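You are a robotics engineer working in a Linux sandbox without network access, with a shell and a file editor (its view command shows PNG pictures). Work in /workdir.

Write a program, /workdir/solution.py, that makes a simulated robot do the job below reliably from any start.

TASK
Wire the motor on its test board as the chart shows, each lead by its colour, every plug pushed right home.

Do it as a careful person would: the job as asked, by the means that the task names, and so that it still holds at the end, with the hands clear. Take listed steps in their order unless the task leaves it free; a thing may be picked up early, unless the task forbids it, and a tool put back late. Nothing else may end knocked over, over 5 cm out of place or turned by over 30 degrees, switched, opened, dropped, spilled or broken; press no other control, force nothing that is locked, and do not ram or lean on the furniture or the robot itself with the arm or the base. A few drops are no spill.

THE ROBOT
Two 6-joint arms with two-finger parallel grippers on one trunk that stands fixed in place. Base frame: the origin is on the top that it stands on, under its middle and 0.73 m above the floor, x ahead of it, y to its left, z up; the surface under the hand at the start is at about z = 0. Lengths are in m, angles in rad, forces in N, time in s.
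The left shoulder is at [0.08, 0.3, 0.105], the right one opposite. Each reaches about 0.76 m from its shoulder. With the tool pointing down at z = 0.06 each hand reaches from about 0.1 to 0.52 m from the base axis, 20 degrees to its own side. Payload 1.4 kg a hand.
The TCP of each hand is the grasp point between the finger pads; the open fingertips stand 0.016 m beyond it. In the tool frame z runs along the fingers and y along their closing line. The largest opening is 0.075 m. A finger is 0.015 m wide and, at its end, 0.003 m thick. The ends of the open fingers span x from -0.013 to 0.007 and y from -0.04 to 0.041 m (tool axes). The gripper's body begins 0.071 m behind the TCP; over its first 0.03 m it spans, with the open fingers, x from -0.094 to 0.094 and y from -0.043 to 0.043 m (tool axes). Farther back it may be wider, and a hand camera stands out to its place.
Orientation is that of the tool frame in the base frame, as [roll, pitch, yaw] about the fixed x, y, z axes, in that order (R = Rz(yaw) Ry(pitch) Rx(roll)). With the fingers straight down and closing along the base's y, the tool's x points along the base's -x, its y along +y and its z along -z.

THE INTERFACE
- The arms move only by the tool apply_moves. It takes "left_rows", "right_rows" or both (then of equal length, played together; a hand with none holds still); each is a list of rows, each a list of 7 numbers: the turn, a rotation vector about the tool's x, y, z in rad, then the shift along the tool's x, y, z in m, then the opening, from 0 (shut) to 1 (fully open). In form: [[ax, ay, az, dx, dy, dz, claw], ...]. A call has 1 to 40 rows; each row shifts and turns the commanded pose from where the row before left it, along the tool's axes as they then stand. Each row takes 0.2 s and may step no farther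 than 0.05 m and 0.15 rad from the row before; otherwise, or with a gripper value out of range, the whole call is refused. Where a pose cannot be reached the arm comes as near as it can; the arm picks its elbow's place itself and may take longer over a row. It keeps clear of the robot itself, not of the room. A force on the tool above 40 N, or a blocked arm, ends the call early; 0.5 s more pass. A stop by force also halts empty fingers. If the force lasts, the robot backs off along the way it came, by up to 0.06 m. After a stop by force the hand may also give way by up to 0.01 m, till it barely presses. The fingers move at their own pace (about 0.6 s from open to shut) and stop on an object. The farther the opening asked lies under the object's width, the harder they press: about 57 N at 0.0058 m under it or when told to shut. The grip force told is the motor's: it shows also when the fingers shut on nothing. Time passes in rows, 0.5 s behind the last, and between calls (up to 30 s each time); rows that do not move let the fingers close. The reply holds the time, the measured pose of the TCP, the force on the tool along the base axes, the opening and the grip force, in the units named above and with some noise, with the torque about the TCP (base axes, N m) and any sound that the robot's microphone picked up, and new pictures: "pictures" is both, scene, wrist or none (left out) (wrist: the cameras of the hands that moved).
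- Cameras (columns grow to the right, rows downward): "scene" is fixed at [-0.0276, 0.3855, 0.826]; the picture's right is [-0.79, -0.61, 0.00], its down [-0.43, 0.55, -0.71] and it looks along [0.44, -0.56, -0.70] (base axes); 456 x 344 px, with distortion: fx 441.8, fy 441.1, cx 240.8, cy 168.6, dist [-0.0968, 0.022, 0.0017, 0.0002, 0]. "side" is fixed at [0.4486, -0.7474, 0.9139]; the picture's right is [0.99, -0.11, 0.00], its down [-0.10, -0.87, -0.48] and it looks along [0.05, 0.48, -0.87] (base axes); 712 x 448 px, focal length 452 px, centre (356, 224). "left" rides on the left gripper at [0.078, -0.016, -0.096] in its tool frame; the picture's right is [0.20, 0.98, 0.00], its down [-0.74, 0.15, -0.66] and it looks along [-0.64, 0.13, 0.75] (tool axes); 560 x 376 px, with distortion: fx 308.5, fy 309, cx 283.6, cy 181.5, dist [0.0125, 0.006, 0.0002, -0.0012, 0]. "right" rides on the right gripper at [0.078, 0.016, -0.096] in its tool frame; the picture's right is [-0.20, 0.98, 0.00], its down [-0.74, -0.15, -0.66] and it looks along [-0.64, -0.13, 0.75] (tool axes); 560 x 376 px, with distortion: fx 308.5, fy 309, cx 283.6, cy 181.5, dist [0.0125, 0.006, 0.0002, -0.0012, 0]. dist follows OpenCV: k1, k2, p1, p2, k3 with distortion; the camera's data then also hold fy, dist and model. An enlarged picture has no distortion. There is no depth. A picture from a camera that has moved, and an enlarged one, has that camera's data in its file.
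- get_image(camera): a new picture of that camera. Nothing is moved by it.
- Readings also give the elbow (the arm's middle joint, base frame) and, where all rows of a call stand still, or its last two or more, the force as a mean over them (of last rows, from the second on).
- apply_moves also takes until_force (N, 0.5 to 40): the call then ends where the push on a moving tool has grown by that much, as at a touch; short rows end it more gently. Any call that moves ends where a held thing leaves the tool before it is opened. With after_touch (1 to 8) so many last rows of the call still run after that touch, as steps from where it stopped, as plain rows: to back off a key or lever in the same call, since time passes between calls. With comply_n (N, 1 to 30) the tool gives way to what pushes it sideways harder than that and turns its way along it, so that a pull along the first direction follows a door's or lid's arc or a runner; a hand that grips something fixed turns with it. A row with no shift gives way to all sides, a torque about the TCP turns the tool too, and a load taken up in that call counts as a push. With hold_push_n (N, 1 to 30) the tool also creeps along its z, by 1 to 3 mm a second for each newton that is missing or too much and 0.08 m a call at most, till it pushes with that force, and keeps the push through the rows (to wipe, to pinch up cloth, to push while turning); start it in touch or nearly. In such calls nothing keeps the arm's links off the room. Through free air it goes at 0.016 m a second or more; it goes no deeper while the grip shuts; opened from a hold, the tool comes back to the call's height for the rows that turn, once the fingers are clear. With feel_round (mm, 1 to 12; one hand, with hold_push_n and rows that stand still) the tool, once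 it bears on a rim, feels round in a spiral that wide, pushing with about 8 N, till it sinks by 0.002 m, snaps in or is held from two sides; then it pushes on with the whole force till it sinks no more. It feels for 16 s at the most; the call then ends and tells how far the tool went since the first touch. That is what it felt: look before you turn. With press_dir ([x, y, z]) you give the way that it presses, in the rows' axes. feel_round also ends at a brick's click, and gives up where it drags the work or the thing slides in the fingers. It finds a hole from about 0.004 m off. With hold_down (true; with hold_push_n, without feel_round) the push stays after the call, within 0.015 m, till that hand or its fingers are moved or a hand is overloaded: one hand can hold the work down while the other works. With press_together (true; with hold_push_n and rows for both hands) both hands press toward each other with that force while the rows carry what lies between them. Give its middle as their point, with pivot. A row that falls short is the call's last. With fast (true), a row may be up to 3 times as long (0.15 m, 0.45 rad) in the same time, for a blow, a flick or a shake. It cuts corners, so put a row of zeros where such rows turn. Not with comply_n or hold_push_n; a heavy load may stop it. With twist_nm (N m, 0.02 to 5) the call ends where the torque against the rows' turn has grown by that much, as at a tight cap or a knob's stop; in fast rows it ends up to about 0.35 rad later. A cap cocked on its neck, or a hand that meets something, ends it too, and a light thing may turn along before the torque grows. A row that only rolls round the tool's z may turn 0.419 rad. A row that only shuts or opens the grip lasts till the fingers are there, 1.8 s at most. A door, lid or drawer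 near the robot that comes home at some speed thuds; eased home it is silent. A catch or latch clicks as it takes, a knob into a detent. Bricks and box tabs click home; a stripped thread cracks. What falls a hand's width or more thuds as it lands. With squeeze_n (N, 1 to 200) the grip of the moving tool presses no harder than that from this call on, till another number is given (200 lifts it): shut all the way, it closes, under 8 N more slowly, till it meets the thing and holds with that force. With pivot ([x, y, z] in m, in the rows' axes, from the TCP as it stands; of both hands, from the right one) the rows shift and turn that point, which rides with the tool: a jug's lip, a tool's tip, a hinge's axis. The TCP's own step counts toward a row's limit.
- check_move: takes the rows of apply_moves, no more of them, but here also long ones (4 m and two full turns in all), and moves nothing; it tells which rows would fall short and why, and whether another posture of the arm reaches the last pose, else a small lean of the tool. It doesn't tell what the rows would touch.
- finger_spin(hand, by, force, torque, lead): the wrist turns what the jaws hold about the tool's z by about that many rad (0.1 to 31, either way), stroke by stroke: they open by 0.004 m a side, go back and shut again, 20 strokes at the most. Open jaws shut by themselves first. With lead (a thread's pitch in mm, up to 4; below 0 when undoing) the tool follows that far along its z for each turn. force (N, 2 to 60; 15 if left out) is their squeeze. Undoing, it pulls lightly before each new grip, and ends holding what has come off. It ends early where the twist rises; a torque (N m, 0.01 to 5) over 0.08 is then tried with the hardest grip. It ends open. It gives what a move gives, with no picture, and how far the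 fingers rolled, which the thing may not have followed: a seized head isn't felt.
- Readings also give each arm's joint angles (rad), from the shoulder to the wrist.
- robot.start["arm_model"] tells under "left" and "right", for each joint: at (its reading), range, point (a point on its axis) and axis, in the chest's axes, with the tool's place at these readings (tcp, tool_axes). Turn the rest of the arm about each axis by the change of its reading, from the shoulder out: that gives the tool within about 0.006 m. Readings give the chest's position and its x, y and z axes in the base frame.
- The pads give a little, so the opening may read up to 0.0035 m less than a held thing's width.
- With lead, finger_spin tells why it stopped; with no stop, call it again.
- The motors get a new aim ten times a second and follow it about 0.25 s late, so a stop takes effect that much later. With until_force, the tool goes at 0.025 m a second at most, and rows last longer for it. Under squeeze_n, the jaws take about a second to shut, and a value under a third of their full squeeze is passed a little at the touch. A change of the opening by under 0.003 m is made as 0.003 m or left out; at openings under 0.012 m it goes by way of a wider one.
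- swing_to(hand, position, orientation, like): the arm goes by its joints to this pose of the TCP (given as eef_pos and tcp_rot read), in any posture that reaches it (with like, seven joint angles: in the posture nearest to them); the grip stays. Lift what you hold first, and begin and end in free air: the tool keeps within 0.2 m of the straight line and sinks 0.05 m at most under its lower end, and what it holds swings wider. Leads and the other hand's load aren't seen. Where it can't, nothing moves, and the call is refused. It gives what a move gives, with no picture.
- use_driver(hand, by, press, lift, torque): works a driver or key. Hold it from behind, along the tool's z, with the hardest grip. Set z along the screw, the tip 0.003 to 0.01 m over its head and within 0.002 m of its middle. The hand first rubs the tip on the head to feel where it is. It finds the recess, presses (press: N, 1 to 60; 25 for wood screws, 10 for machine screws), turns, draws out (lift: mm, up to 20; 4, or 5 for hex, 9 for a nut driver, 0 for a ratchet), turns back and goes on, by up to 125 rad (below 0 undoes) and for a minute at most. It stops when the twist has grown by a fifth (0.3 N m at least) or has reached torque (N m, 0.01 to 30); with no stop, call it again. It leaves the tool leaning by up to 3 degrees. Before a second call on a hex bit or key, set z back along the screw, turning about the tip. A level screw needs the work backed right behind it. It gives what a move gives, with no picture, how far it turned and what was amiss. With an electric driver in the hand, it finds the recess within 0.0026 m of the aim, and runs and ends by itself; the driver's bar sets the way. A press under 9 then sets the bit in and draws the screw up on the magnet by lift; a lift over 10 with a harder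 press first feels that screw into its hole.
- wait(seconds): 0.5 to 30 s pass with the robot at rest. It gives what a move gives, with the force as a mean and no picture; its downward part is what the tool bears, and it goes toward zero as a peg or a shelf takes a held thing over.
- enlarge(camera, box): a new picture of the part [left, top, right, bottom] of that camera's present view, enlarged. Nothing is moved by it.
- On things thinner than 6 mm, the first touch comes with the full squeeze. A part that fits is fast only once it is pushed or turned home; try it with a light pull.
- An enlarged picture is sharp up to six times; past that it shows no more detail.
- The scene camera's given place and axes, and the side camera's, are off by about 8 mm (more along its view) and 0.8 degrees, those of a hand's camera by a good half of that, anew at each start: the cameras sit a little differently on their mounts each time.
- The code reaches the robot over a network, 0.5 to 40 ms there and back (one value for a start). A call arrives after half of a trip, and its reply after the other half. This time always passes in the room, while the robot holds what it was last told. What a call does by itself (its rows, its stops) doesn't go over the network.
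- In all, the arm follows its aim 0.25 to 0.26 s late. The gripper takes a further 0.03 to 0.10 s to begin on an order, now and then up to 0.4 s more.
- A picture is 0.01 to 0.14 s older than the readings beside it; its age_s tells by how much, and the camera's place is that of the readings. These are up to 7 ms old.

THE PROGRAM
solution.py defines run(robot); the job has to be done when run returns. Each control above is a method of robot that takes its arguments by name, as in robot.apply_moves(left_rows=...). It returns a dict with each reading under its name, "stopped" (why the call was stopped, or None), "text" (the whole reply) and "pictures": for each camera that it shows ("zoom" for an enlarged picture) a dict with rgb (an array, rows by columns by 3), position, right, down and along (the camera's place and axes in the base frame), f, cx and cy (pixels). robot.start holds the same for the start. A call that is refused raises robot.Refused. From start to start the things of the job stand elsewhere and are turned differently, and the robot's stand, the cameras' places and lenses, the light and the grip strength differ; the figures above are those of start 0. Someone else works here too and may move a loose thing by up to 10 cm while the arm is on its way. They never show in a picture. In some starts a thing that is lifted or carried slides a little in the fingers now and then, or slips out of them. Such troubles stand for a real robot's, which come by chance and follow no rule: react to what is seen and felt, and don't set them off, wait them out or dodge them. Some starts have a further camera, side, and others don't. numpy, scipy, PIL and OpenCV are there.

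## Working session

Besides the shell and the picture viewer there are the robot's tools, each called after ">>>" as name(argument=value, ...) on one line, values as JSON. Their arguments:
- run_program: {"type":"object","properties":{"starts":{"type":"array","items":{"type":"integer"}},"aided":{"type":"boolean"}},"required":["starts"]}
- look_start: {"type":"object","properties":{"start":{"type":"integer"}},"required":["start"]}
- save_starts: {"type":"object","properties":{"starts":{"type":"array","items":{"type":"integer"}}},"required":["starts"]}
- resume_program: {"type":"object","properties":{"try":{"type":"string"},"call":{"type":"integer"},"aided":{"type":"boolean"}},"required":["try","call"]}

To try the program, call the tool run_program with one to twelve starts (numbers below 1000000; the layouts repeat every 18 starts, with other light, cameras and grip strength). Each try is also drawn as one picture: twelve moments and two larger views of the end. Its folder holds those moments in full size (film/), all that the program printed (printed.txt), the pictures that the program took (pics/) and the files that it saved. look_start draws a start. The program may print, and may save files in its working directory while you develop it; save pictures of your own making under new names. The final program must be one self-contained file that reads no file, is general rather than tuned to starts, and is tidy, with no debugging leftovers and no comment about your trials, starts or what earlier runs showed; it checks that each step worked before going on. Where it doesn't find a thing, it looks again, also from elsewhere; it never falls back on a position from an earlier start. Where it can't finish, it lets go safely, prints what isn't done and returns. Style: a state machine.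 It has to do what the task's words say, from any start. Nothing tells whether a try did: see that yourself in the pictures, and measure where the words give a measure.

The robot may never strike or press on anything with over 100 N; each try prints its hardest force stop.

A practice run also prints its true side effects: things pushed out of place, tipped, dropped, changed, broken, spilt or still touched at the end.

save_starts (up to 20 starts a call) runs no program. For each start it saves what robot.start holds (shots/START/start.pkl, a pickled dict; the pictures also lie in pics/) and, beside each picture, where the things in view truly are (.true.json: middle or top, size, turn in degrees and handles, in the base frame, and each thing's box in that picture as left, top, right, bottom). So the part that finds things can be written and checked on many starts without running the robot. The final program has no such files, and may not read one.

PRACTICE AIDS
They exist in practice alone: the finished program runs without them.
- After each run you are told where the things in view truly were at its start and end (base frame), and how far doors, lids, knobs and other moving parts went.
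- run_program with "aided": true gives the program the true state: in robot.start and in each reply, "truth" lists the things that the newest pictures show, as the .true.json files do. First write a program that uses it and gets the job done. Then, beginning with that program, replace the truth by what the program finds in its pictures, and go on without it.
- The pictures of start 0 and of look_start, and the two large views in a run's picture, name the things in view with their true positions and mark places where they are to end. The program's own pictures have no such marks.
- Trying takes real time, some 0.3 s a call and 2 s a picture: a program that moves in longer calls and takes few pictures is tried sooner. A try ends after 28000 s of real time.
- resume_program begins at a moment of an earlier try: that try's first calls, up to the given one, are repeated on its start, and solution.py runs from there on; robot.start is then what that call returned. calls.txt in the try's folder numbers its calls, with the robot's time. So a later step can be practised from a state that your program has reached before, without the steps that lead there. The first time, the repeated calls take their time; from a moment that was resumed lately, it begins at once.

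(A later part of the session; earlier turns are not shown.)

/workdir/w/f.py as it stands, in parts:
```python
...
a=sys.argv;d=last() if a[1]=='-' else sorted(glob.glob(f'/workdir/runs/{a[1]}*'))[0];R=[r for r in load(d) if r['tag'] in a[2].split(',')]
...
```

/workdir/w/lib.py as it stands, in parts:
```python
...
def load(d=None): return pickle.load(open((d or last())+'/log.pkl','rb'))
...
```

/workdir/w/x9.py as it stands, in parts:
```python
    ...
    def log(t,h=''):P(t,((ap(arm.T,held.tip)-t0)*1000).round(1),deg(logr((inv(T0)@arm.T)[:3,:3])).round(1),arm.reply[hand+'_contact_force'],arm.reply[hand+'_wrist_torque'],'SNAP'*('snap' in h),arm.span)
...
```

```bash
cd /workdir; cat s/e_arm.py
```

```text
# ----------------------------------------------------------------- the arm
class Trouble(Exception):
    """A step did not work out."""


class Stopped(Trouble):
    """The robot ended a move early."""


BASE_RADIUS, BASE_TOP = .06, .17
FULL_GAP, FINGERTIP = .075, np.array([.0055, .0018, .016])
MASSES = np.array([1.1, .7, .45, .37, .9])
SAG = np.array([0, .0014, .0015, .0047, .015, 0])
FRICTION = np.array([[-.004, -.018, -.014, -.011, -.013, -.011], [.005, .012, .01, .013, .013, .013]])
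JERKINESS = np.array([.0012, .004, .003, .0025, .002, .002])
ROCKING = np.array([(0, 0, 0, np.cos(a), np.sin(a), 0) for a in np.arange(12) * np.pi / 3])
SUBSETS = np.array([[k >> j & 1 for j in range(6)] for k in range(1, 64)], bool)


def weight_torques(q):
    T, P, axes = chain(np.zeros(3), q)
    centres = np.array([(P[1] + P[2]) / 2, .3 * P[2] + .7 * P[3], (P[3] + P[4]) / 2, P[4], ap(T, [-.04, 0, -.11])])
    borne = np.triu(np.ones((6, 5)), -1) * MASSES * 9.8
    levers = borne @ centres - borne.sum(1)[:, None] * P
    return axes[:, 1] * levers[:, 0] - axes[:, 0] * levers[:, 1]


def explore(ends, clear):
    """A way between two sets of joint angles, from two trees of `clear` steps that grow toward each other; or None."""
    def nearest(tree, q):
        return min(tree, key=lambda way: np.linalg.norm(way[-1] - q))

    rng, trees = np.random.default_rng(0), [[[q]] for q in ends]
    low, high = np.maximum(np.minimum(*ends) - .6, [*Q_LOW[:2], ELBOW_STRAIGHT, *Q_LOW[3:]]), np.minimum(np.maximum(*ends) + .6, Q_HIGH)
    for k in range(1200):
        aim = rng.uniform(low + .1, high - .1)
        way = nearest(trees[k % 2], aim)
        q = way[-1] + unit(aim - way[-1]) * min(np.linalg.norm(aim - way[-1]), rng.uniform(.1, .5))
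        if clear(way[-1], q):
            trees[k % 2].append([*way, q])
            back = nearest(trees[1 - k % 2], q)
            if clear(q, back[-1]):
                way = [*way, q, *back[::-1]][::1 - 2 * (k % 2)]
                for i in range(len(way)):
                    del way[i + 1:max((j for j in range(i + 2, len(way)) if clear(way[i], way[j])), default=0)]
                return way
    return None


class Arm:
    """One arm. Its q and T are the true ones as far as calibration knows them; `read` and `aim` are the motors'."""

    def __init__(self, robot, hand):
        self.robot, self.hand = robot, hand
        self.base = np.array([.06, .3 if hand == 'left' else -.3, 0.])
        self.offset, self.sag, self.lag, self.spring = np.zeros(6), SAG, FRICTION.copy(), np.zeros(6)
        self.note(robot.start)
        self.lens = View(robot.start['pictures'][hand])
        self.given_mount = inv(self.read_pose) @ self.lens.T
        self.mount, self.aim, self.gap, self.load = self.given_mount, None, self.span, np.zeros((0, 4))
        self.screen(self.lens, .015, .006)

    def note(self, reply):
        self.reply = reply
        self.read_pose = frame(Rot.from_euler('xyz', reply[self.hand + '_tcp_rot']).as_matrix(), reply[self.hand + '_eef_pos'])
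        self.read = solve(self.base, self.read_pose)[0]
        self.span, self.squeeze = reply[self.hand + '_finger_gap'], reply[self.hand + '_gripper_force']

    def error(self, q):
        return self.offset + self.sag * weight_torques(q)

    @property
    def q(self):
        return self.read + self.error(self.read + self.offset)

    @property
    def T(self):
        return self.pose(self.q)

    def pose(self, q):
        return chain(self.base, q)[0]

    def reach(self, T, margin=.04):
        """Joint angles for a tool pose, or None."""
        q = solve(self.base, T)[0]
        motors = q - self.error(q) if q[2] > ELBOW_STRAIGHT else q + 9
        return q if min((motors - Q_LOW).min(), (Q_HIGH - motors).min()) > margin else None

    def lean(self, T, point=np.zeros(3)):
        """Joint angles that bring a point of the tool where T has it, leaning outward as little as need be."""
        at = ap(T, point)
        for tilt in rad(np.arange(0, 110, 3)):
            R = rotv(heading(bearing(at - self.base) - np.pi / 2) * tilt) @ T[:3, :3]
            q = self.reach(frame(R, at - R @ point))
            if q is not None and abs(wrap(q[0] - bearing(at - self.base))) < 1.2:
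                return q
        return None

    @property
    def eye(self):
        return ap(self.T, self.mount[:3, 3])

    def lowest(self):
        """The height of the lowest corner of the fingertips."""
        return ap(self.T, [(x, side * (self.span / 2 + FINGERTIP[1]), FINGERTIP[2]) for x in (-.008, .004) for side in (-1, 1)])[:, 2].min()

    def sees(self, at):
        return self.lens.holds(self.lens.project(ap(inv(self.mount), at)), -20)

    def look(self, at=None, width=.09):
        """A picture of the hand's camera, enlarged round the point `at` of the tool if one is given."""
        if at is None:
            view = View(self.robot.get_image(camera=self.hand)['pictures'][self.hand])
        else:
            if not self.sees(at):
                raise Trouble('what is to be looked at is out of sight')
            P = ap(inv(self.mount), at)
            half = self.lens.size / self.lens.size[0] * self.lens.f[0] * width / P[2] / 2
            half *= min(1, (self.lens.size / half).min() / 2)
            middle = np.clip(self.lens.project(P), half, self.lens.size - half)
            view = View(self.robot.enlarge(camera=self.hand, box=np.r_[middle - half, middle + half].astype(int).tolist())['pictures']['zoom'])
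        view.T = self.T @ self.mount
        self.screen(view, self.span)
        return view

    def screen(self, view, gap, margin=0.):
        """Blank the hand in a picture of its own camera."""
        balls = np.r_[fingers(gap), PALM[:6]] + [0, 0, 0, margin]
        balls[:, :3] = ap(inv(self.mount), balls[:, :3])
        view.hide([balls[:-6:2], balls[1:-6:2], balls[-6:]])

    # ---- motion
    def anchor(self):
        """Make the commanded pose the one that the arm has now."""
        self.aim, self.spring = self.read.copy(), np.zeros(6)
        place, turn = self.read_pose[:3, 3], Rot.from_matrix(self.read_pose[:3, :3]).as_euler('xyz')
        with suppress(self.robot.Refused):
            self.note(self.robot.swing_to(hand=self.hand, position=place.tolist(), orientation=turn.tolist()))

    def send(self, aims, pace=1., rest=2, **options):
        """Command the motors through these joint angles."""
        if self.aim is None:
            self.anchor()
        rows, claw = [], float(np.clip(self.gap / FULL_GAP, 0, 1))
        for aim in np.clip(np.reshape(aims, (-1, 6)), Q_LOW + .002, Q_HIGH - .002):
            count = 1
            while True:
                poses = [self.pose(q) for q in np.linspace(self.aim, aim, count + 1)]
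                steps = np.array([[*logr(d[:3, :3]), *d[:3, 3], claw] for d in (inv(a) @ b for a, b in zip(poses, poses[1:]))])
                excess = max(np.linalg.norm(steps[:, :3], axis=1).max() / .12, np.linalg.norm(steps[:, 3:6], axis=1).max() / .035) / pace
                if excess <= 1:
                    break
                count = max(count + 1, int(count * excess))
            rows, self.aim = rows + steps.tolist(), aim
        rows += [[0.] * 6 + [claw]] * rest
        heard, astray = '', False
        for i in range(0, len(rows), 40):
            call = {self.hand + '_rows': rows[i:i + 40]}
            try:
                astray |= len(aims) > 0 and 'fall short' in self.robot.check_move(**call)['text']
                if astray: P('  why', self.robot.check_move(**call)['text'][:200])  #D
                self.note(self.robot.apply_moves(**call, **options))
            except self.robot.Refused as why:
                self.aim = None
                raise Trouble(f'a move was refused: {why}')
            heard += self.reply['text']
            if self.reply['stopped']:
                self.aim = None
                raise Stopped(f'a move was stopped: {self.reply["stopped"]}')
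        if astray:
            P('  ASTRAY', self.robot.calls)  #D
            self.aim = None
        return heard

    def bend(self, q, point, force):
        """How far the motors' aim must lie ahead for a point of the tool to push with a force."""
        T, places, axes = chain(self.base, q)
        return np.cross(axes, ap(T, point) - places) @ force / STIFFNESS

    def follow(self, way, push=None, point=np.zeros(3), **options):
        """Go through joint angles, with each motor's aim ahead by as much as its friction holds it back.

        `push` gives for each of them a force that the arm's springs are to put on `point` of the tool."""
        if self.aim is None:
            self.anchor()
        start = at = self.read
        aims, lead, sense = [], self.aim - at - self.spring, np.zeros(6)
        lead = np.clip(lead, self.lag[0] - .015, self.lag[1] + .015)
        for q, force in zip(way, np.broadcast_to(np.zeros(3) if push is None else push, (len(way), 3))):
            step = q - self.error(q) - at
            sense = np.where(np.abs(step) > .001, np.sign(step), sense)
            ahead = np.where(sense > 0, self.lag[1], np.where(sense < 0, self.lag[0], lead))
            ahead = np.where((np.abs(step) < .015) & (sense * lead > sense * ahead), lead, ahead)
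            aims += [at + ahead + self.spring] * bool(np.abs(ahead - lead).max() > .01)
            self.spring = self.bend(q, point, force)
            at, lead = at + step, ahead
            aims.append(at + lead + self.spring)
        heard = self.send(aims, **options)
        if push is None and self.aim is not None:
            behind = self.aim - self.read
            if (behind < FRICTION[0] - .02).any() or (behind > FRICTION[1] + .02).any():
                self.aim = None
            else:
                behind = np.clip(behind, FRICTION - .012, FRICTION + .012)
                self.lag += .3 * (behind - self.lag) * [sense < 0, sense > 0] * (np.abs(self.read - start) > .01)
        return heard

    def push(self, point, force, rock=0.):
        """Put a force on a point of the tool that meets something firm, while the wrist rocks by an angle.

        A move that ends with the aim far ahead of the tool counts as blocked, so such a force is eased again at the end."""
        if self.aim is None:
            self.anchor()
        spring = self.bend(self.q, point, force)
        change, lead = spring - self.spring, np.clip(self.aim - self.read - self.spring, *self.lag)
        ahead = spring + self.sag * STIFFNESS * change + np.select([change < -.002, change > .002], self.lag, lead)
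        kept = min((.045 if force[2] > 0 else .11) / np.linalg.norm((self.pose(self.read + ahead) - self.pose(self.read))[:3, 3]), 1)
        turns = rock * ROCKING if rock else np.zeros((6 if kept < 1 else 0, 6))
        self.spring = kept * spring
        return self.send(self.read + np.r_[ahead + turns, [kept * ahead]], pace=.5)

    def miss(self, T, point, lever):
        now = self.T
        return np.r_[ap(T, point) - ap(now, point), lever * logr(T[:3, :3] @ now[:3, :3].T)]

    def settle(self, T, point, within=.001, lever=.04, upright=1., tries=8):
        """Bring a point of the tool where T has it, by those joints that can be trusted with the step."""
        weights = np.array([1, 1, upright, 1, 1, 1])
        for _ in range(tries):
            miss = weights * self.miss(T, point, lever)
            if np.linalg.norm(miss) < within:
                break
            now, places, axes = chain(self.base, self.q)
            J = weights[:, None] * np.r_[np.cross(axes, ap(now, point) - places).T, lever * axes.T]
            steps = np.linalg.pinv(J * SUBSETS[:, None], 1e-3) @ miss
            risk = ((steps @ J.T - miss) ** 2).sum(1) + SUBSETS @ (JERKINESS ** 2 * (J ** 2).sum(0))
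            self.follow([self.q + steps[risk.argmin()]], rest=1)
        return np.linalg.norm(weights * self.miss(T, point, lever))

    def line(self, T, point=np.zeros(3), step=.015):
        """Joint angles along the straight way of a point of the tool to the pose T, as far as it is in reach."""
        now = self.T
        a, b, turn = ap(now, point), ap(T, point), logr(T[:3, :3] @ now[:3, :3].T)
        way = [self.q]
        for t in np.linspace(0, 1, 2 + int(np.linalg.norm(b - a) / step + np.linalg.norm(turn) / .2))[1:]:
            R = rotv(t * turn) @ now[:3, :3]
            q = self.lean(frame(R, a + t * (b - a) - R @ point), point)
            if q is not None and np.abs(q - way[-1]).max() < .5:
                way.append(q)
        return way[1:]

    def grip(self, gap, force=200):
        self.gap = gap
        self.send([], rest=5, squeeze_n=force)

    # ---- keeping clear
    def balls(self, q, gap, laden=True):
        """Balls that stand for fingers, load, hand and links, and how many of them ride with the tool."""
        T, P, axes = chain(self.base, q)
        tool = np.r_[fingers(gap), self.load[:None if laden else 0], PALM, [(.087, self.mount[1, 3], -.106, .018)]]
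        elbow = P[2] + rotv(axes[2] * (q[1] + q[2])) @ UP * FORE[1]
        links = np.r_[[P[4] + .07 * axes[4], P[4], P[3]], np.linspace(P[3], elbow, 5)[1:], np.linspace(P[2], P[1], 4)[:2]]
        return np.r_[np.c_[ap(T, tool[:, :3]), tool[:, 3]], np.c_[links, np.full(len(links), .042)]], len(tool)

    def own_room(self, balls):
        """The least clearance of some balls from the arm's own base."""
        P = balls[:, :3] - self.base
        return (np.hypot(np.maximum(np.hypot(P[:, 0], P[:, 1]) - BASE_RADIUS, 0), np.maximum(P[:, 2] - BASE_TOP, 0)) - balls[:, 3]).min()

    def room(self, q, solids, gap=None, floor=0., laden=True):
        """The least clearance of the arm from the solids, the table and its own base. Fingertips may come down to `floor`."""
        balls, count = self.balls(q, max(self.gap, self.span) if gap is None else gap, laden)
        above = balls[:, 2] - np.where(np.arange(len(balls)) < 8, floor, 0)
        return min((np.minimum(distances(solids, balls[:, :3]), above) - balls[:, 3]).min(), self.own_room(balls[:count]))

    def route(self, goal, solids, margin=.015, floor=.01, leash=None):
        """A short way to the joint angles `goal` that keeps clear of the solids and within the `leash` (a place and a length)."""
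        ends = [self.q, goal]
        least = [self.room(q, solids, floor=floor) - .003 for q in ends]
        spots = [self.pose(q)[:3, 3] for q in ends]
        slack = leash and max(leash[1], *np.linalg.norm(spots - leash[0], axis=1) + .015)

        def clear(a, b, widening):
            for t in np.random.default_rng(0).permutation(np.linspace(0, 1, 3 + int(np.abs(b - a).max() / .035))):
                q = a + t * (b - a)
                at = self.pose(q)[:3, 3]
                need = min(margin, *(room + widening * np.linalg.norm(at - spot) for room, spot in zip(least, spots)))
                if self.room(q, solids, floor=floor) < need or leash and np.linalg.norm(at - leash[0]) > slack:
                    return False
            return True

        def length(way):
            marks = np.array([ap(self.pose(q), [(0, 0, 0), (.08, 0, -.1), (-.04, 0, -.2)]) for q in way])
            return np.linalg.norm(np.diff(marks, axis=0), axis=2).sum()

        def exits(q, widening):
            T = self.pose(q)
            home = unit((self.base - T[:3, 3]) * [1, 1, 0])
            stops = [self.lean(shifted(T, d * way)) for d in (.03, .07, .12, .18) for way in (UP, -T[:3, 2], UP + home)]
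            stops += [self.lean(shifted(T, .1 * way + .05 * UP)) for way in (np.cross(UP, home), np.cross(home, UP), -home)]
            return [[]] + [[stop] for stop in stops if stop is not None and clear(q, stop, widening)]

        for widening in (.15, .02):
            if clear(*ends, widening):
                return [goal]
            first, last = (exits(q, widening) for q in ends)
            folded = [[(ends[0][0] + goal[0]) / 2, -.4, .35, 1.1, 0, (ends[0][5] + goal[5]) / 2]]
            for way in sorted((np.array([ends[0], *a, *middle, *b, goal]) for a in first for b in last for middle in ([], folded)), key=length):
                if all(clear(a, b, widening) for a, b in zip(way, way[1:])):
                    return list(way[1:])
        for widening in (.05, 0, -.05):
            way = explore(ends, partial(clear, widening=widening))
            if way:
                return way[1:]
        raise Trouble('no clear way')
```

```bash
cd /workdir; cat s/h_plans.py; cat w/x9.py; cat w/mk.sh; cat w/o.py
```

```text
# ------------------------------------------------------------------- plans
GRIP_BACK, DEEP_GRIP, LEAD_REACH = .038, .033, .3
OPEN_TO_LOOK, OPEN_TO_PASS = .045, .028
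WORK_ANGLE, STEEPEST_GRIP, UPRIGHT_ANGLE, WALL_HEIGHT = rad(29), rad(50), rad(12), .028
INWARD = 1.55
CAMERA_STALK = np.array([(.087, 0, -.106), (.06, 0, -.11)])


def held_plug(angle, ahead=GRIP_BACK):
    axis = np.array([np.sin(angle), 0, np.cos(angle)])
    return Plug(GRIP_POINT + ahead * axis, axis)


def plug_balls(plug):
    return np.c_[plug.at(np.array([.003, .023, .033, .043])), [.003, .007, .007, .007]]


def plug_solid(plug):
    middle = plug.at(MIDDLE)
    return solid(flat(*middle[:2], bearing(plug.axis)), (-.02, .028, 0, 0), middle[2] + .004, rounding=.005)


def camera_pose(arm, target, side, tilt, distance):
    """The tool's pose that has `target` in the picture a little above the fingertips."""
    R = attitude(side, tilt)
    return frame(R, target - R @ (distance * unit([-.4, 0, .92]) + arm.mount[:3, 3]))


class Sight:
    """Spots that are to be seen, best from a `distance` and with the view at an `angle` to a `normal`, past some `screens`."""

    def __init__(self, spots, screens, distance, angle=0., normal=UP):
        self.spots, self.screens, self.distance, self.angle, self.normal = spots, np.array(screens), distance, angle, normal
        self.weights = np.ones(len(spots))

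    def quality(self, arm, T, screened=True):
        """How well the hand's camera sees each spot when the tool has the pose T."""
        camera = T @ arm.mount
        uv, lines = arm.lens.project(ap(inv(camera), self.spots)), camera[:3, 3] - self.spots
        plain = arm.lens.holds(uv, 30) & ~np.isnan(arm.lens.sample(uv[None])[0, :, 0])
        if screened:
            along = self.spots + np.multiply.outer(np.linspace(.06, .8, 15), lines)
            plain &= distances(self.screens, along.reshape(-1, 3)).reshape(15, -1).min(0) > 0
        far, askew = np.linalg.norm(lines, axis=1) / self.distance - 1, np.arccos(np.clip(unit(lines) @ self.normal, -1, 1)) - self.angle
        return plain * np.exp(-(far / .6) ** 2 - (askew / .9) ** 2)

    def vantage(self, arm, solids, used):
        """Joint angles for the look that shows the most, away from the eyes already `used`; None if there are none."""
        def worth(q, screened=True):
            T = arm.pose(q)
            apart = min([np.linalg.norm(ap(T, arm.mount[:3, 3]) - eye) for eye in used] + [.12])
            return self.weights @ self.quality(arm, T, screened) * (.04 + apart) / (12 + np.linalg.norm(q - arm.q))

        rng, options = np.random.default_rng(len(used)), []
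        for spot in rng.choice(self.spots, 1500, p=self.weights / self.weights.sum()):
            target = spot + rng.normal(0, .12 * self.distance, 3)
            T = camera_pose(arm, target, bearing(arm.base - target) + rng.uniform(-2, 2), rng.uniform(-.7, .9), self.distance * rng.uniform(.7, 1.5))
            options.append(arm.reach(T, .08) if T[2, 3] > .09 else None)
        options = (q for q in options if q is not None and q[0] * np.sign(arm.base[1]) > -INWARD)
        options = sorted(options, key=partial(worth, screened=False), reverse=True)
        return max(islice((q for q in options if arm.room(q, solids, OPEN_TO_LOOK) > .025), 20), key=worth, default=None)


class Grasp:
    """A way to take a lying plug: its pin toward the camera (+1) or away (-1), and the tool's skew, roll and tilt."""

    def __init__(self, way, skew, roll, tilt):
        self.way, self.skew, self.roll, self.tilt = way, rad(skew), rad(roll), rad(tilt)
        self.square = abs(roll) <= 15 and abs(skew) <= 12 and abs(tilt) <= 35
        self.cost = np.interp(abs(roll), [0, 20, 35], [0, 30, 130]) + .7 * abs(tilt + 5) + 1.2 * abs(skew)
        self.cost += 35 * (way < 0) + 15 * (tilt > 15) + 70 * (not self.square)
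        self.gap = OPEN_TO_PASS + (.012 + .013 * abs(np.sin(self.skew))) / np.cos(self.skew) - .012

    def pose(self, plug):
        along = bearing(plug.axis) + self.skew
        R = rotv(heading(along) * self.roll) @ attitude(along + np.pi * (self.way < 0), self.tilt)
        return frame(R, plug.at(GRIP_BACK) - R @ GRIP_POINT)


GRASPS = sorted((Grasp(way, skew, roll, tilt) for way in (1, -1) for skew in range(-48, 49, 12) for roll in range(-35, 36, 5)
                 for tilt in range(-35, 46, 5)), key=lambda grasp: grasp.cost)


def plan_grasp(arm, plug, solids, failed=()):
    """The best way for this arm to take a lying plug, unlike the tool poses that have `failed`, and its cost; or None."""
    least, enough = (-.003, 0) if plug.at(GRIP_BACK)[2] > .02 else (.002, .009)
    best = (None, np.inf)
    for grasp in GRASPS:
        if grasp.cost >= best[1]:
            break
        T = grasp.pose(plug)
        q = arm.reach(T, .05)
        if q is not None and arm.reach(shifted(T, -.03 * T[:3, 2])) is not None:
            room = arm.room(q, solids, grasp.gap, -.02)
            alike = sum(np.linalg.norm(D[:3, 3]) < .02 and np.linalg.norm(logr(D[:3, :3])) < rad(20) for D in (inv(T) @ F for F in failed))
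            if room > least:
                best = min(best, (grasp, grasp.cost + 12000 * max(enough - room, 0) + 30 * alike), key=lambda option: option[1])
    return best


class Rearing:
    """Turning a held plug about its tip, which rests at `spot` on a wall that lies ahead along `toward`.

    The plug's lean from the vertical goes from `lean` to UPRIGHT_ANGLE, the tool's tilt from `tilt` to `last_tilt`."""

    def __init__(self, spot, toward, held, angle, steepest):
        self.spot, self.toward, self.last_tilt = spot, toward, angle - UPRIGHT_ANGLE
        self.length = (held.tip - GRIP_POINT) @ held.axis - PIN_RADIUS
        self.lean = min(grip_angle(held) - self.last_tilt, steepest)
        self.tilt = grip_angle(held) - self.lean

    def pose(self, lean, tilt):
        """The hand rises a little faster than the arc, so that the tip slides up the wall and does not jam."""
        R, rise = attitude(bearing(self.toward), tilt), .006 * (self.lean - lean)
        return frame(R, self.spot + rise * UP + self.length * (UP * np.cos(lean) - self.toward * np.sin(lean)) - R @ GRIP_POINT)

    def poses(self):
        return [self.pose(lean, self.tilt) for lean in (self.lean, min(self.lean, rad(35)))] + [self.pose(UPRIGHT_ANGLE, self.last_tilt)]


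def hook_risk(T, cables):
    """How near the hand's camera comes to the cables, whose loops would catch on its stalk; 0 if it stays well away."""
    return max(1 - distances(cables, ap(T, CAMERA_STALK)).min() / .07, 0) ** 2


def plan_rearing(arm, held, angle, B, solids, cables, anchor):
    """The best place on a block's outer wall for rearing the held plug to a grip `angle`, in reach of the lead's `anchor`; or None."""
    sites = [(x, y, turn) for x, turn, block in ((BLOCKS[0][0], 0, BLOCKS[0]), (BLOCKS[2][1], np.pi, BLOCKS[2]))
             for y in np.arange(block[2] + .016, block[3] - .015, .011)]
    sites += [(x, block[2], np.pi / 2) for block in BLOCKS for x in np.arange(block[0] + .016, block[1] - .015, .012)]
    options, here = [], arm.T[:3, 3]
    for x, y, turn in sites:
        spot = ap(B, [x, y, WALL_HEIGHT] - PIN_RADIUS * heading(turn))
        if anchor is not None and np.linalg.norm(spot - anchor) > LEAD_REACH - .05:
            continue
        zones = cables if anchor is None else np.r_[cables, [post(np.eye(4), anchor + .06 * unit(spot - anchor), .008, .16)]]
        for skew, steepest in product(rad([0, -13, 13, -26, 26]), rad([66, 72])):
            rearing = Rearing(spot, B[:3, :3] @ heading(turn + skew), held, angle, steepest)
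            poses = rearing.poses()
            cost = .25 * np.linalg.norm(spot - here) + .6 * skew ** 2 + .3 * steepest + max(hook_risk(T, zones) for T in poses)
            cost += 1.5 * max(ap(inv(B) @ poses[-1], CAMERA_STALK[0])[1], -.085) + 3 * max(.24 - np.linalg.norm((poses[0][:3, 3] - arm.base)[:2]), 0)
            options.append((cost, rearing))
    best = (np.inf, None)
    for cost, rearing in sorted(options, key=lambda option: option[0]):
        if cost > best[0]:
            break
        way = [arm.reach(T, .06) for T in rearing.poses()]
        if all(q is not None for q in way):
            room = min(arm.room(q, solids, laden=False) for q in way)
            if room > .001:
                best = min(best, (cost + 8 * max(.008 - room, 0), rearing), key=lambda option: option[0])
    return best[1]


def plugging_pose(held, hole, up, side):
    """The tool's pose that has the held plug along `up` with its tip at `hole`, and the camera toward the bearing `side`."""
    R = attitude(side, grip_angle(held))
    R = rotv(np.cross(R @ held.axis, -up)) @ R
    return frame(R, hole - R @ held.tip)


def plan_plugging(arm, held, hole, solids, cables):
    """The cost of putting the held plug into a socket, endless if it is held too much askew for that, and the camera's bearing."""
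    best = (np.inf, None)
    for turn in rad(np.arange(-100, 101, 10)):
        side = bearing(arm.base - hole) + turn
        poses = [plugging_pose(held, hole + height * UP, UP, side) for height in (.03, -PIN_LENGTH)]
        way = [arm.reach(T, margin) for T, margin in zip(poses, (.04, .07))]
        if all(q is not None for q in way):
            bend = arm.bend(way[1], held.tip, -28 * UP)
            balls, count = arm.balls(way[1] + bend, 0)
            room = min(arm.room(way[1], solids, OPEN_TO_PASS, laden=False), arm.own_room(balls[:count]))
            cost = .7 * abs(turn) + 100 * max(.015 - room, 0) + 2 * np.linalg.norm(bend[3:]) + 4 * hook_risk(poses[1], cables)
            if room > .001 and cost < best[0] and (Q_LOW < way[1] + bend).all() and (way[1] + bend < Q_HIGH).all():
                best = (cost, side)
    return best
def run(robot):
    st=robot.start;robot=Counted(robot);robot.start=pickle.load(open('/workdir/shots/1/start.pkl','rb'))
    hand=min(('left','right'),key=lambda h:st[h+'_finger_gap']+st[h+'_eef_pos'][2])
    arm=Arm(robot,hand);arm.note(st);arm.gap=0
    R=arm.T[:3,:3];held=held_plug(np.arctan2(-R[2,0],-R[2,2]));arm.anchor();T0=arm.T;t0=ap(arm.T,held.tip)
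    def log(t,h=''):P(t,((ap(arm.T,held.tip)-t0)*1000).round(1),deg(logr((inv(T0)@arm.T)[:3,:3])).round(1),arm.reply[hand+'_contact_force'],arm.reply[hand+'_wrist_torque'],'SNAP'*('snap' in h),arm.span)
    def bear(f,rock=0):h=arm.push(held.tip,-f*UP,rock);log(f,h);return 'snap' in h
    P(hand,deg(grip_angle(held)))
    for k in range(3):
        bear(1.5);arm.look(IN_HAND,.1);keep2(arm,'before')
        if k<2:arm.grip(0,1)
        else:arm.grip(.018)
        log('loose');arm.look(IN_HAND,.1);keep2(arm,'loose');arm.grip(0);log('tight')
        if any(bear(f) for f in (5,9,11.5,14,16.5,19)):break
    save()
def keep2(arm,t):REC.append(dict(tag='film',im=LAST[0].whole.astype('u1'),text=t))
#!/bin/bash
cd /workdir; cat s/*.py w/dev.py "$@" > solution.py
STOP=25;LIMIT=2600
```

```bash
cd /workdir; python3 w/f.py 048 film 3 .6; cat w/dev.py; cat w/odd.py
```

```text
/workdir/runs/048_start18 6


# ======================= DEV ONLY
import pickle,time,traceback,re
STOP=7;LIMIT=2500;CALLS=[];AIMS=[]
np.set_printoptions(precision=3,suppress=True,linewidth=190)
LOG=open('log.txt','w');REC=[];LAST=[None];TROUBLES=[];FILM=[0]
def P(*a): print(*a,file=LOG,flush=True)
def save(): pickle.dump(REC,open('log.pkl','wb'));pickle.dump((CALLS,AIMS),open('calls.pkl','wb'))
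_send=Arm.send
def _send2(self,*a,**k):
    r=_send(self,*a,**k);self.aim is None or AIMS.append((self.robot.calls,self.aim.copy(),self.read.copy(),self.spring.copy(),self.lag.copy()));return r
Arm.send=_send2
def slim(v):
    d=dict(v.__dict__);d['mask']=np.isnan(v.rgb[...,0]);d['whole']=v.whole.astype('u1');del d['rgb'];return d
_look=Arm.look
def _look2(self,*a,**k):
    LAST[0]=_look(self,*a,**k);return LAST[0]
Arm.look=_look2
def keep(tag,job,**k):
    a=job.arm;REC.append(dict(tag=tag,v=slim(LAST[0]),mount=a.mount,T=a.T,span=a.span,B=job.B,C=job.C,colour=getattr(job,'colour',None),socket=getattr(job,'socket',None),seated=dict(job.seated),hand=a.hand,**k))
def film(job,half=.48):
    r=job.robot;cam='side' if 'side' in r.start['pictures'] and job.worker.hand=='right' else 'scene'
    v=View(r.start['pictures'][cam]);pt=ap(job.B,[0,0,.05]);u,w=v.pixels(pt);h=min(v.f[0]*half/np.linalg.norm(pt-v.T[:3,3]),v.size[0]/2);H=h*2/3
    u=np.clip(u,h,v.size[0]-h);w=np.clip(w,H,v.size[1]-H)
    im=np.asarray(r.enlarge(camera=cam,box=[int(u-h),int(w-H),int(u+h),int(w+H)])['pictures']['zoom']['rgb']).astype('u1')
    import sys
    REC.append(dict(tag='film',im=im,text=f"{FILM[0]} {sys._getframe(1).f_code.co_name} {getattr(job,'socket','')}"));FILM[0]+=1
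class Counted:
    def __init__(s,r): s.r=r;s.calls=0;s.start=r.start;s.Refused=r.Refused
    def __getattr__(s,n):
        f=getattr(s.r,n)
        def g(**k):
            s.calls+=1;r=f(**k)
            if n not in('get_image','enlarge','check_move'):
                odd=[l for l in r['text'].split('\n') if l.split(':')[0] not in r]
                CALLS.append((s.calls,n,{a:(len(b) if 'rows' in a else b) for a,b in k.items()},odd,{a:b for a,b in r.items() if a not in('text','pictures')}))
            return r
        return g
_run=run
def run(robot):
    try:_run(Counted(robot))
    except Exception:P(traceback.format_exc())
    finally:P('cpu',time.process_time());save()
import sys,glob,re
for d in sorted(glob.glob(f'/workdir/runs/{sys.argv[1]}*')):
    try:L=open(d+'/log.txt').read().split('\n')
    except Exception as e:print(d,e);continue
    st='';out=[];n={}
    for l in L:
        w=l.split()
        if not w:continue
        if 'call' in w and not l.startswith(' '):
            st=f"{w[0]} {w[-3]}@{w[-1]}";n[w[0]]=n.get(w[0],0)+1
            if w[0] in('reseat','unplug'):out.append(st.upper())
        if w[0]=='cal':out.append(f'cal {w[1][0]} {w[2]} {w[3]} {w[4]}')
        if w[0]=='chart':out.append(f"chart {w[1]} {'None' if 'None' in l else ''}")
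        if w[0] in('TROUBLE','Traceback') or 'Error' in w[0]:out.append(f'[{st}: {l[8:70] if w[0]=="TROUBLE" else l[:90]}]')
        if w[0] in('MISS','ASTRAY'):out.append(f'{w[0]}({st})')
        if w[0]=='press' and l.startswith(' ') and '*' not in l:out.append(f'NOSNAP({st})')
        if w[0]=='out' and (float(w[2])>1.3 or float(w[3])<.45):out.append(f'out({st}:{w[1]} {w[2]} {w[3]})')
        if w[0]=='held' and float(w[-1])<.75:out.append(f'weak({st} {w[-1]})')
    print(d[14:],st,'|',' '.join(f'{k}{n.get(k,0)}' for k in('pick','hoist','lay','rear','enter','release')),'|',' '.join(out))
```

View /workdir/w/a.png

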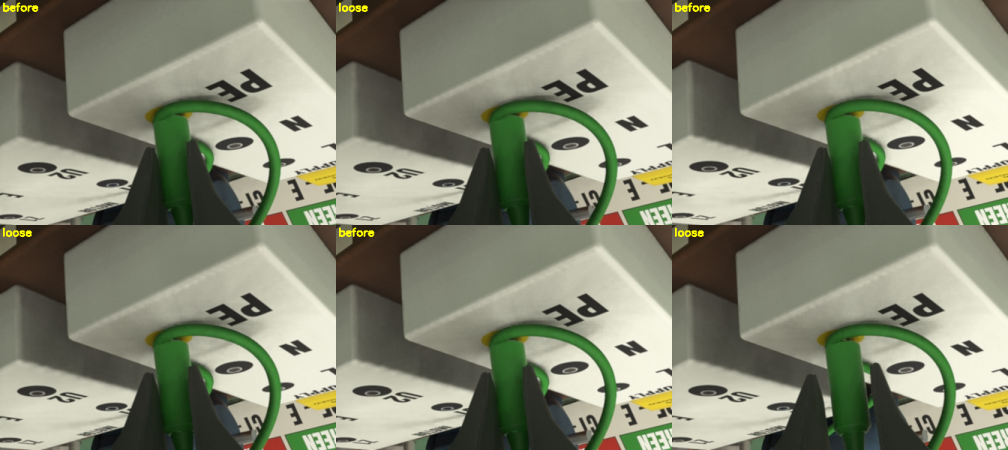

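```bash
cd /workdir; python3 -c "
import pickle,cv2,numpy as np
R=pickle.load(open('runs/048_start18/log.pkl','rb'))
ims=[r['im'] for r in R]
print(ims[0].shape)
o=[cv2.resize(ims[i][130:260,210:370],None,fx=4,fy=4,interpolation=cv2.INTER_CUBIC) for i in (0,5)]
cv2.imwrite('w/a.png',np.hstack(o)[...,::-1])
"; cat w/f.py
```

```text
(375, 560, 3)
# f.py run tag(s) cols scale [first [count]]
exec(open('/workdir/w/lib.py').read())
a=sys.argv;d=last() if a[1]=='-' else sorted(glob.glob(f'/workdir/runs/{a[1]}*'))[0];R=[r for r in load(d) if r['tag'] in a[2].split(',')]
sel=list(enumerate(R))
if len(a)>5:
    sel=[sel[int(i)] for i in a[5].split(',') if i] if ',' in a[5] else sel[int(a[5]):][:int(a[6]) if len(a)>6 else 99]
ims=[]
for n,r in sel:
    if 'im' in r:ims.append(label(np.ascontiguousarray(r['im'][...,::-1]),r['text']));continue
    v=fat(r['v']);im=bgr(v.whole)
    for c,ps in r.get('loose',{}).items():
        for tip,ax,sc in ps:
            uv=v.pixels(np.array([tip,tip-.055*ax]));dots(im,uv[0],(0,255,255),2);dots(im,uv[1],(255,0,255),2);cv2.putText(im,f'{c[:2]}{sc:.1f}',tuple(uv[1].astype(int)),0,.45,(0,255,255),1)
    if 'held' in r:
        p=Plug(*r['held']).moved(inv(r['mount']));dots(im,v.project(plug_points(p.tip,p.axis,plug_edges()[0])),(0,255,255))
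    if 'fit' in r:
        p=Plug(*r['fit']).moved(inv(v.T));dots(im,v.project(plug_points(p.tip,p.axis,plug_edges()[0])),(0,255,255))
    if r.get('CB') is not None:dots(im,v.project(ap(r['CB'],EDGE)),(255,0,255))
    ims.append(label(im,f"{n} {r['tag']} {r['socket']}"))
print(d,len(R));show(ims,int(a[3]),float(a[4]))
```

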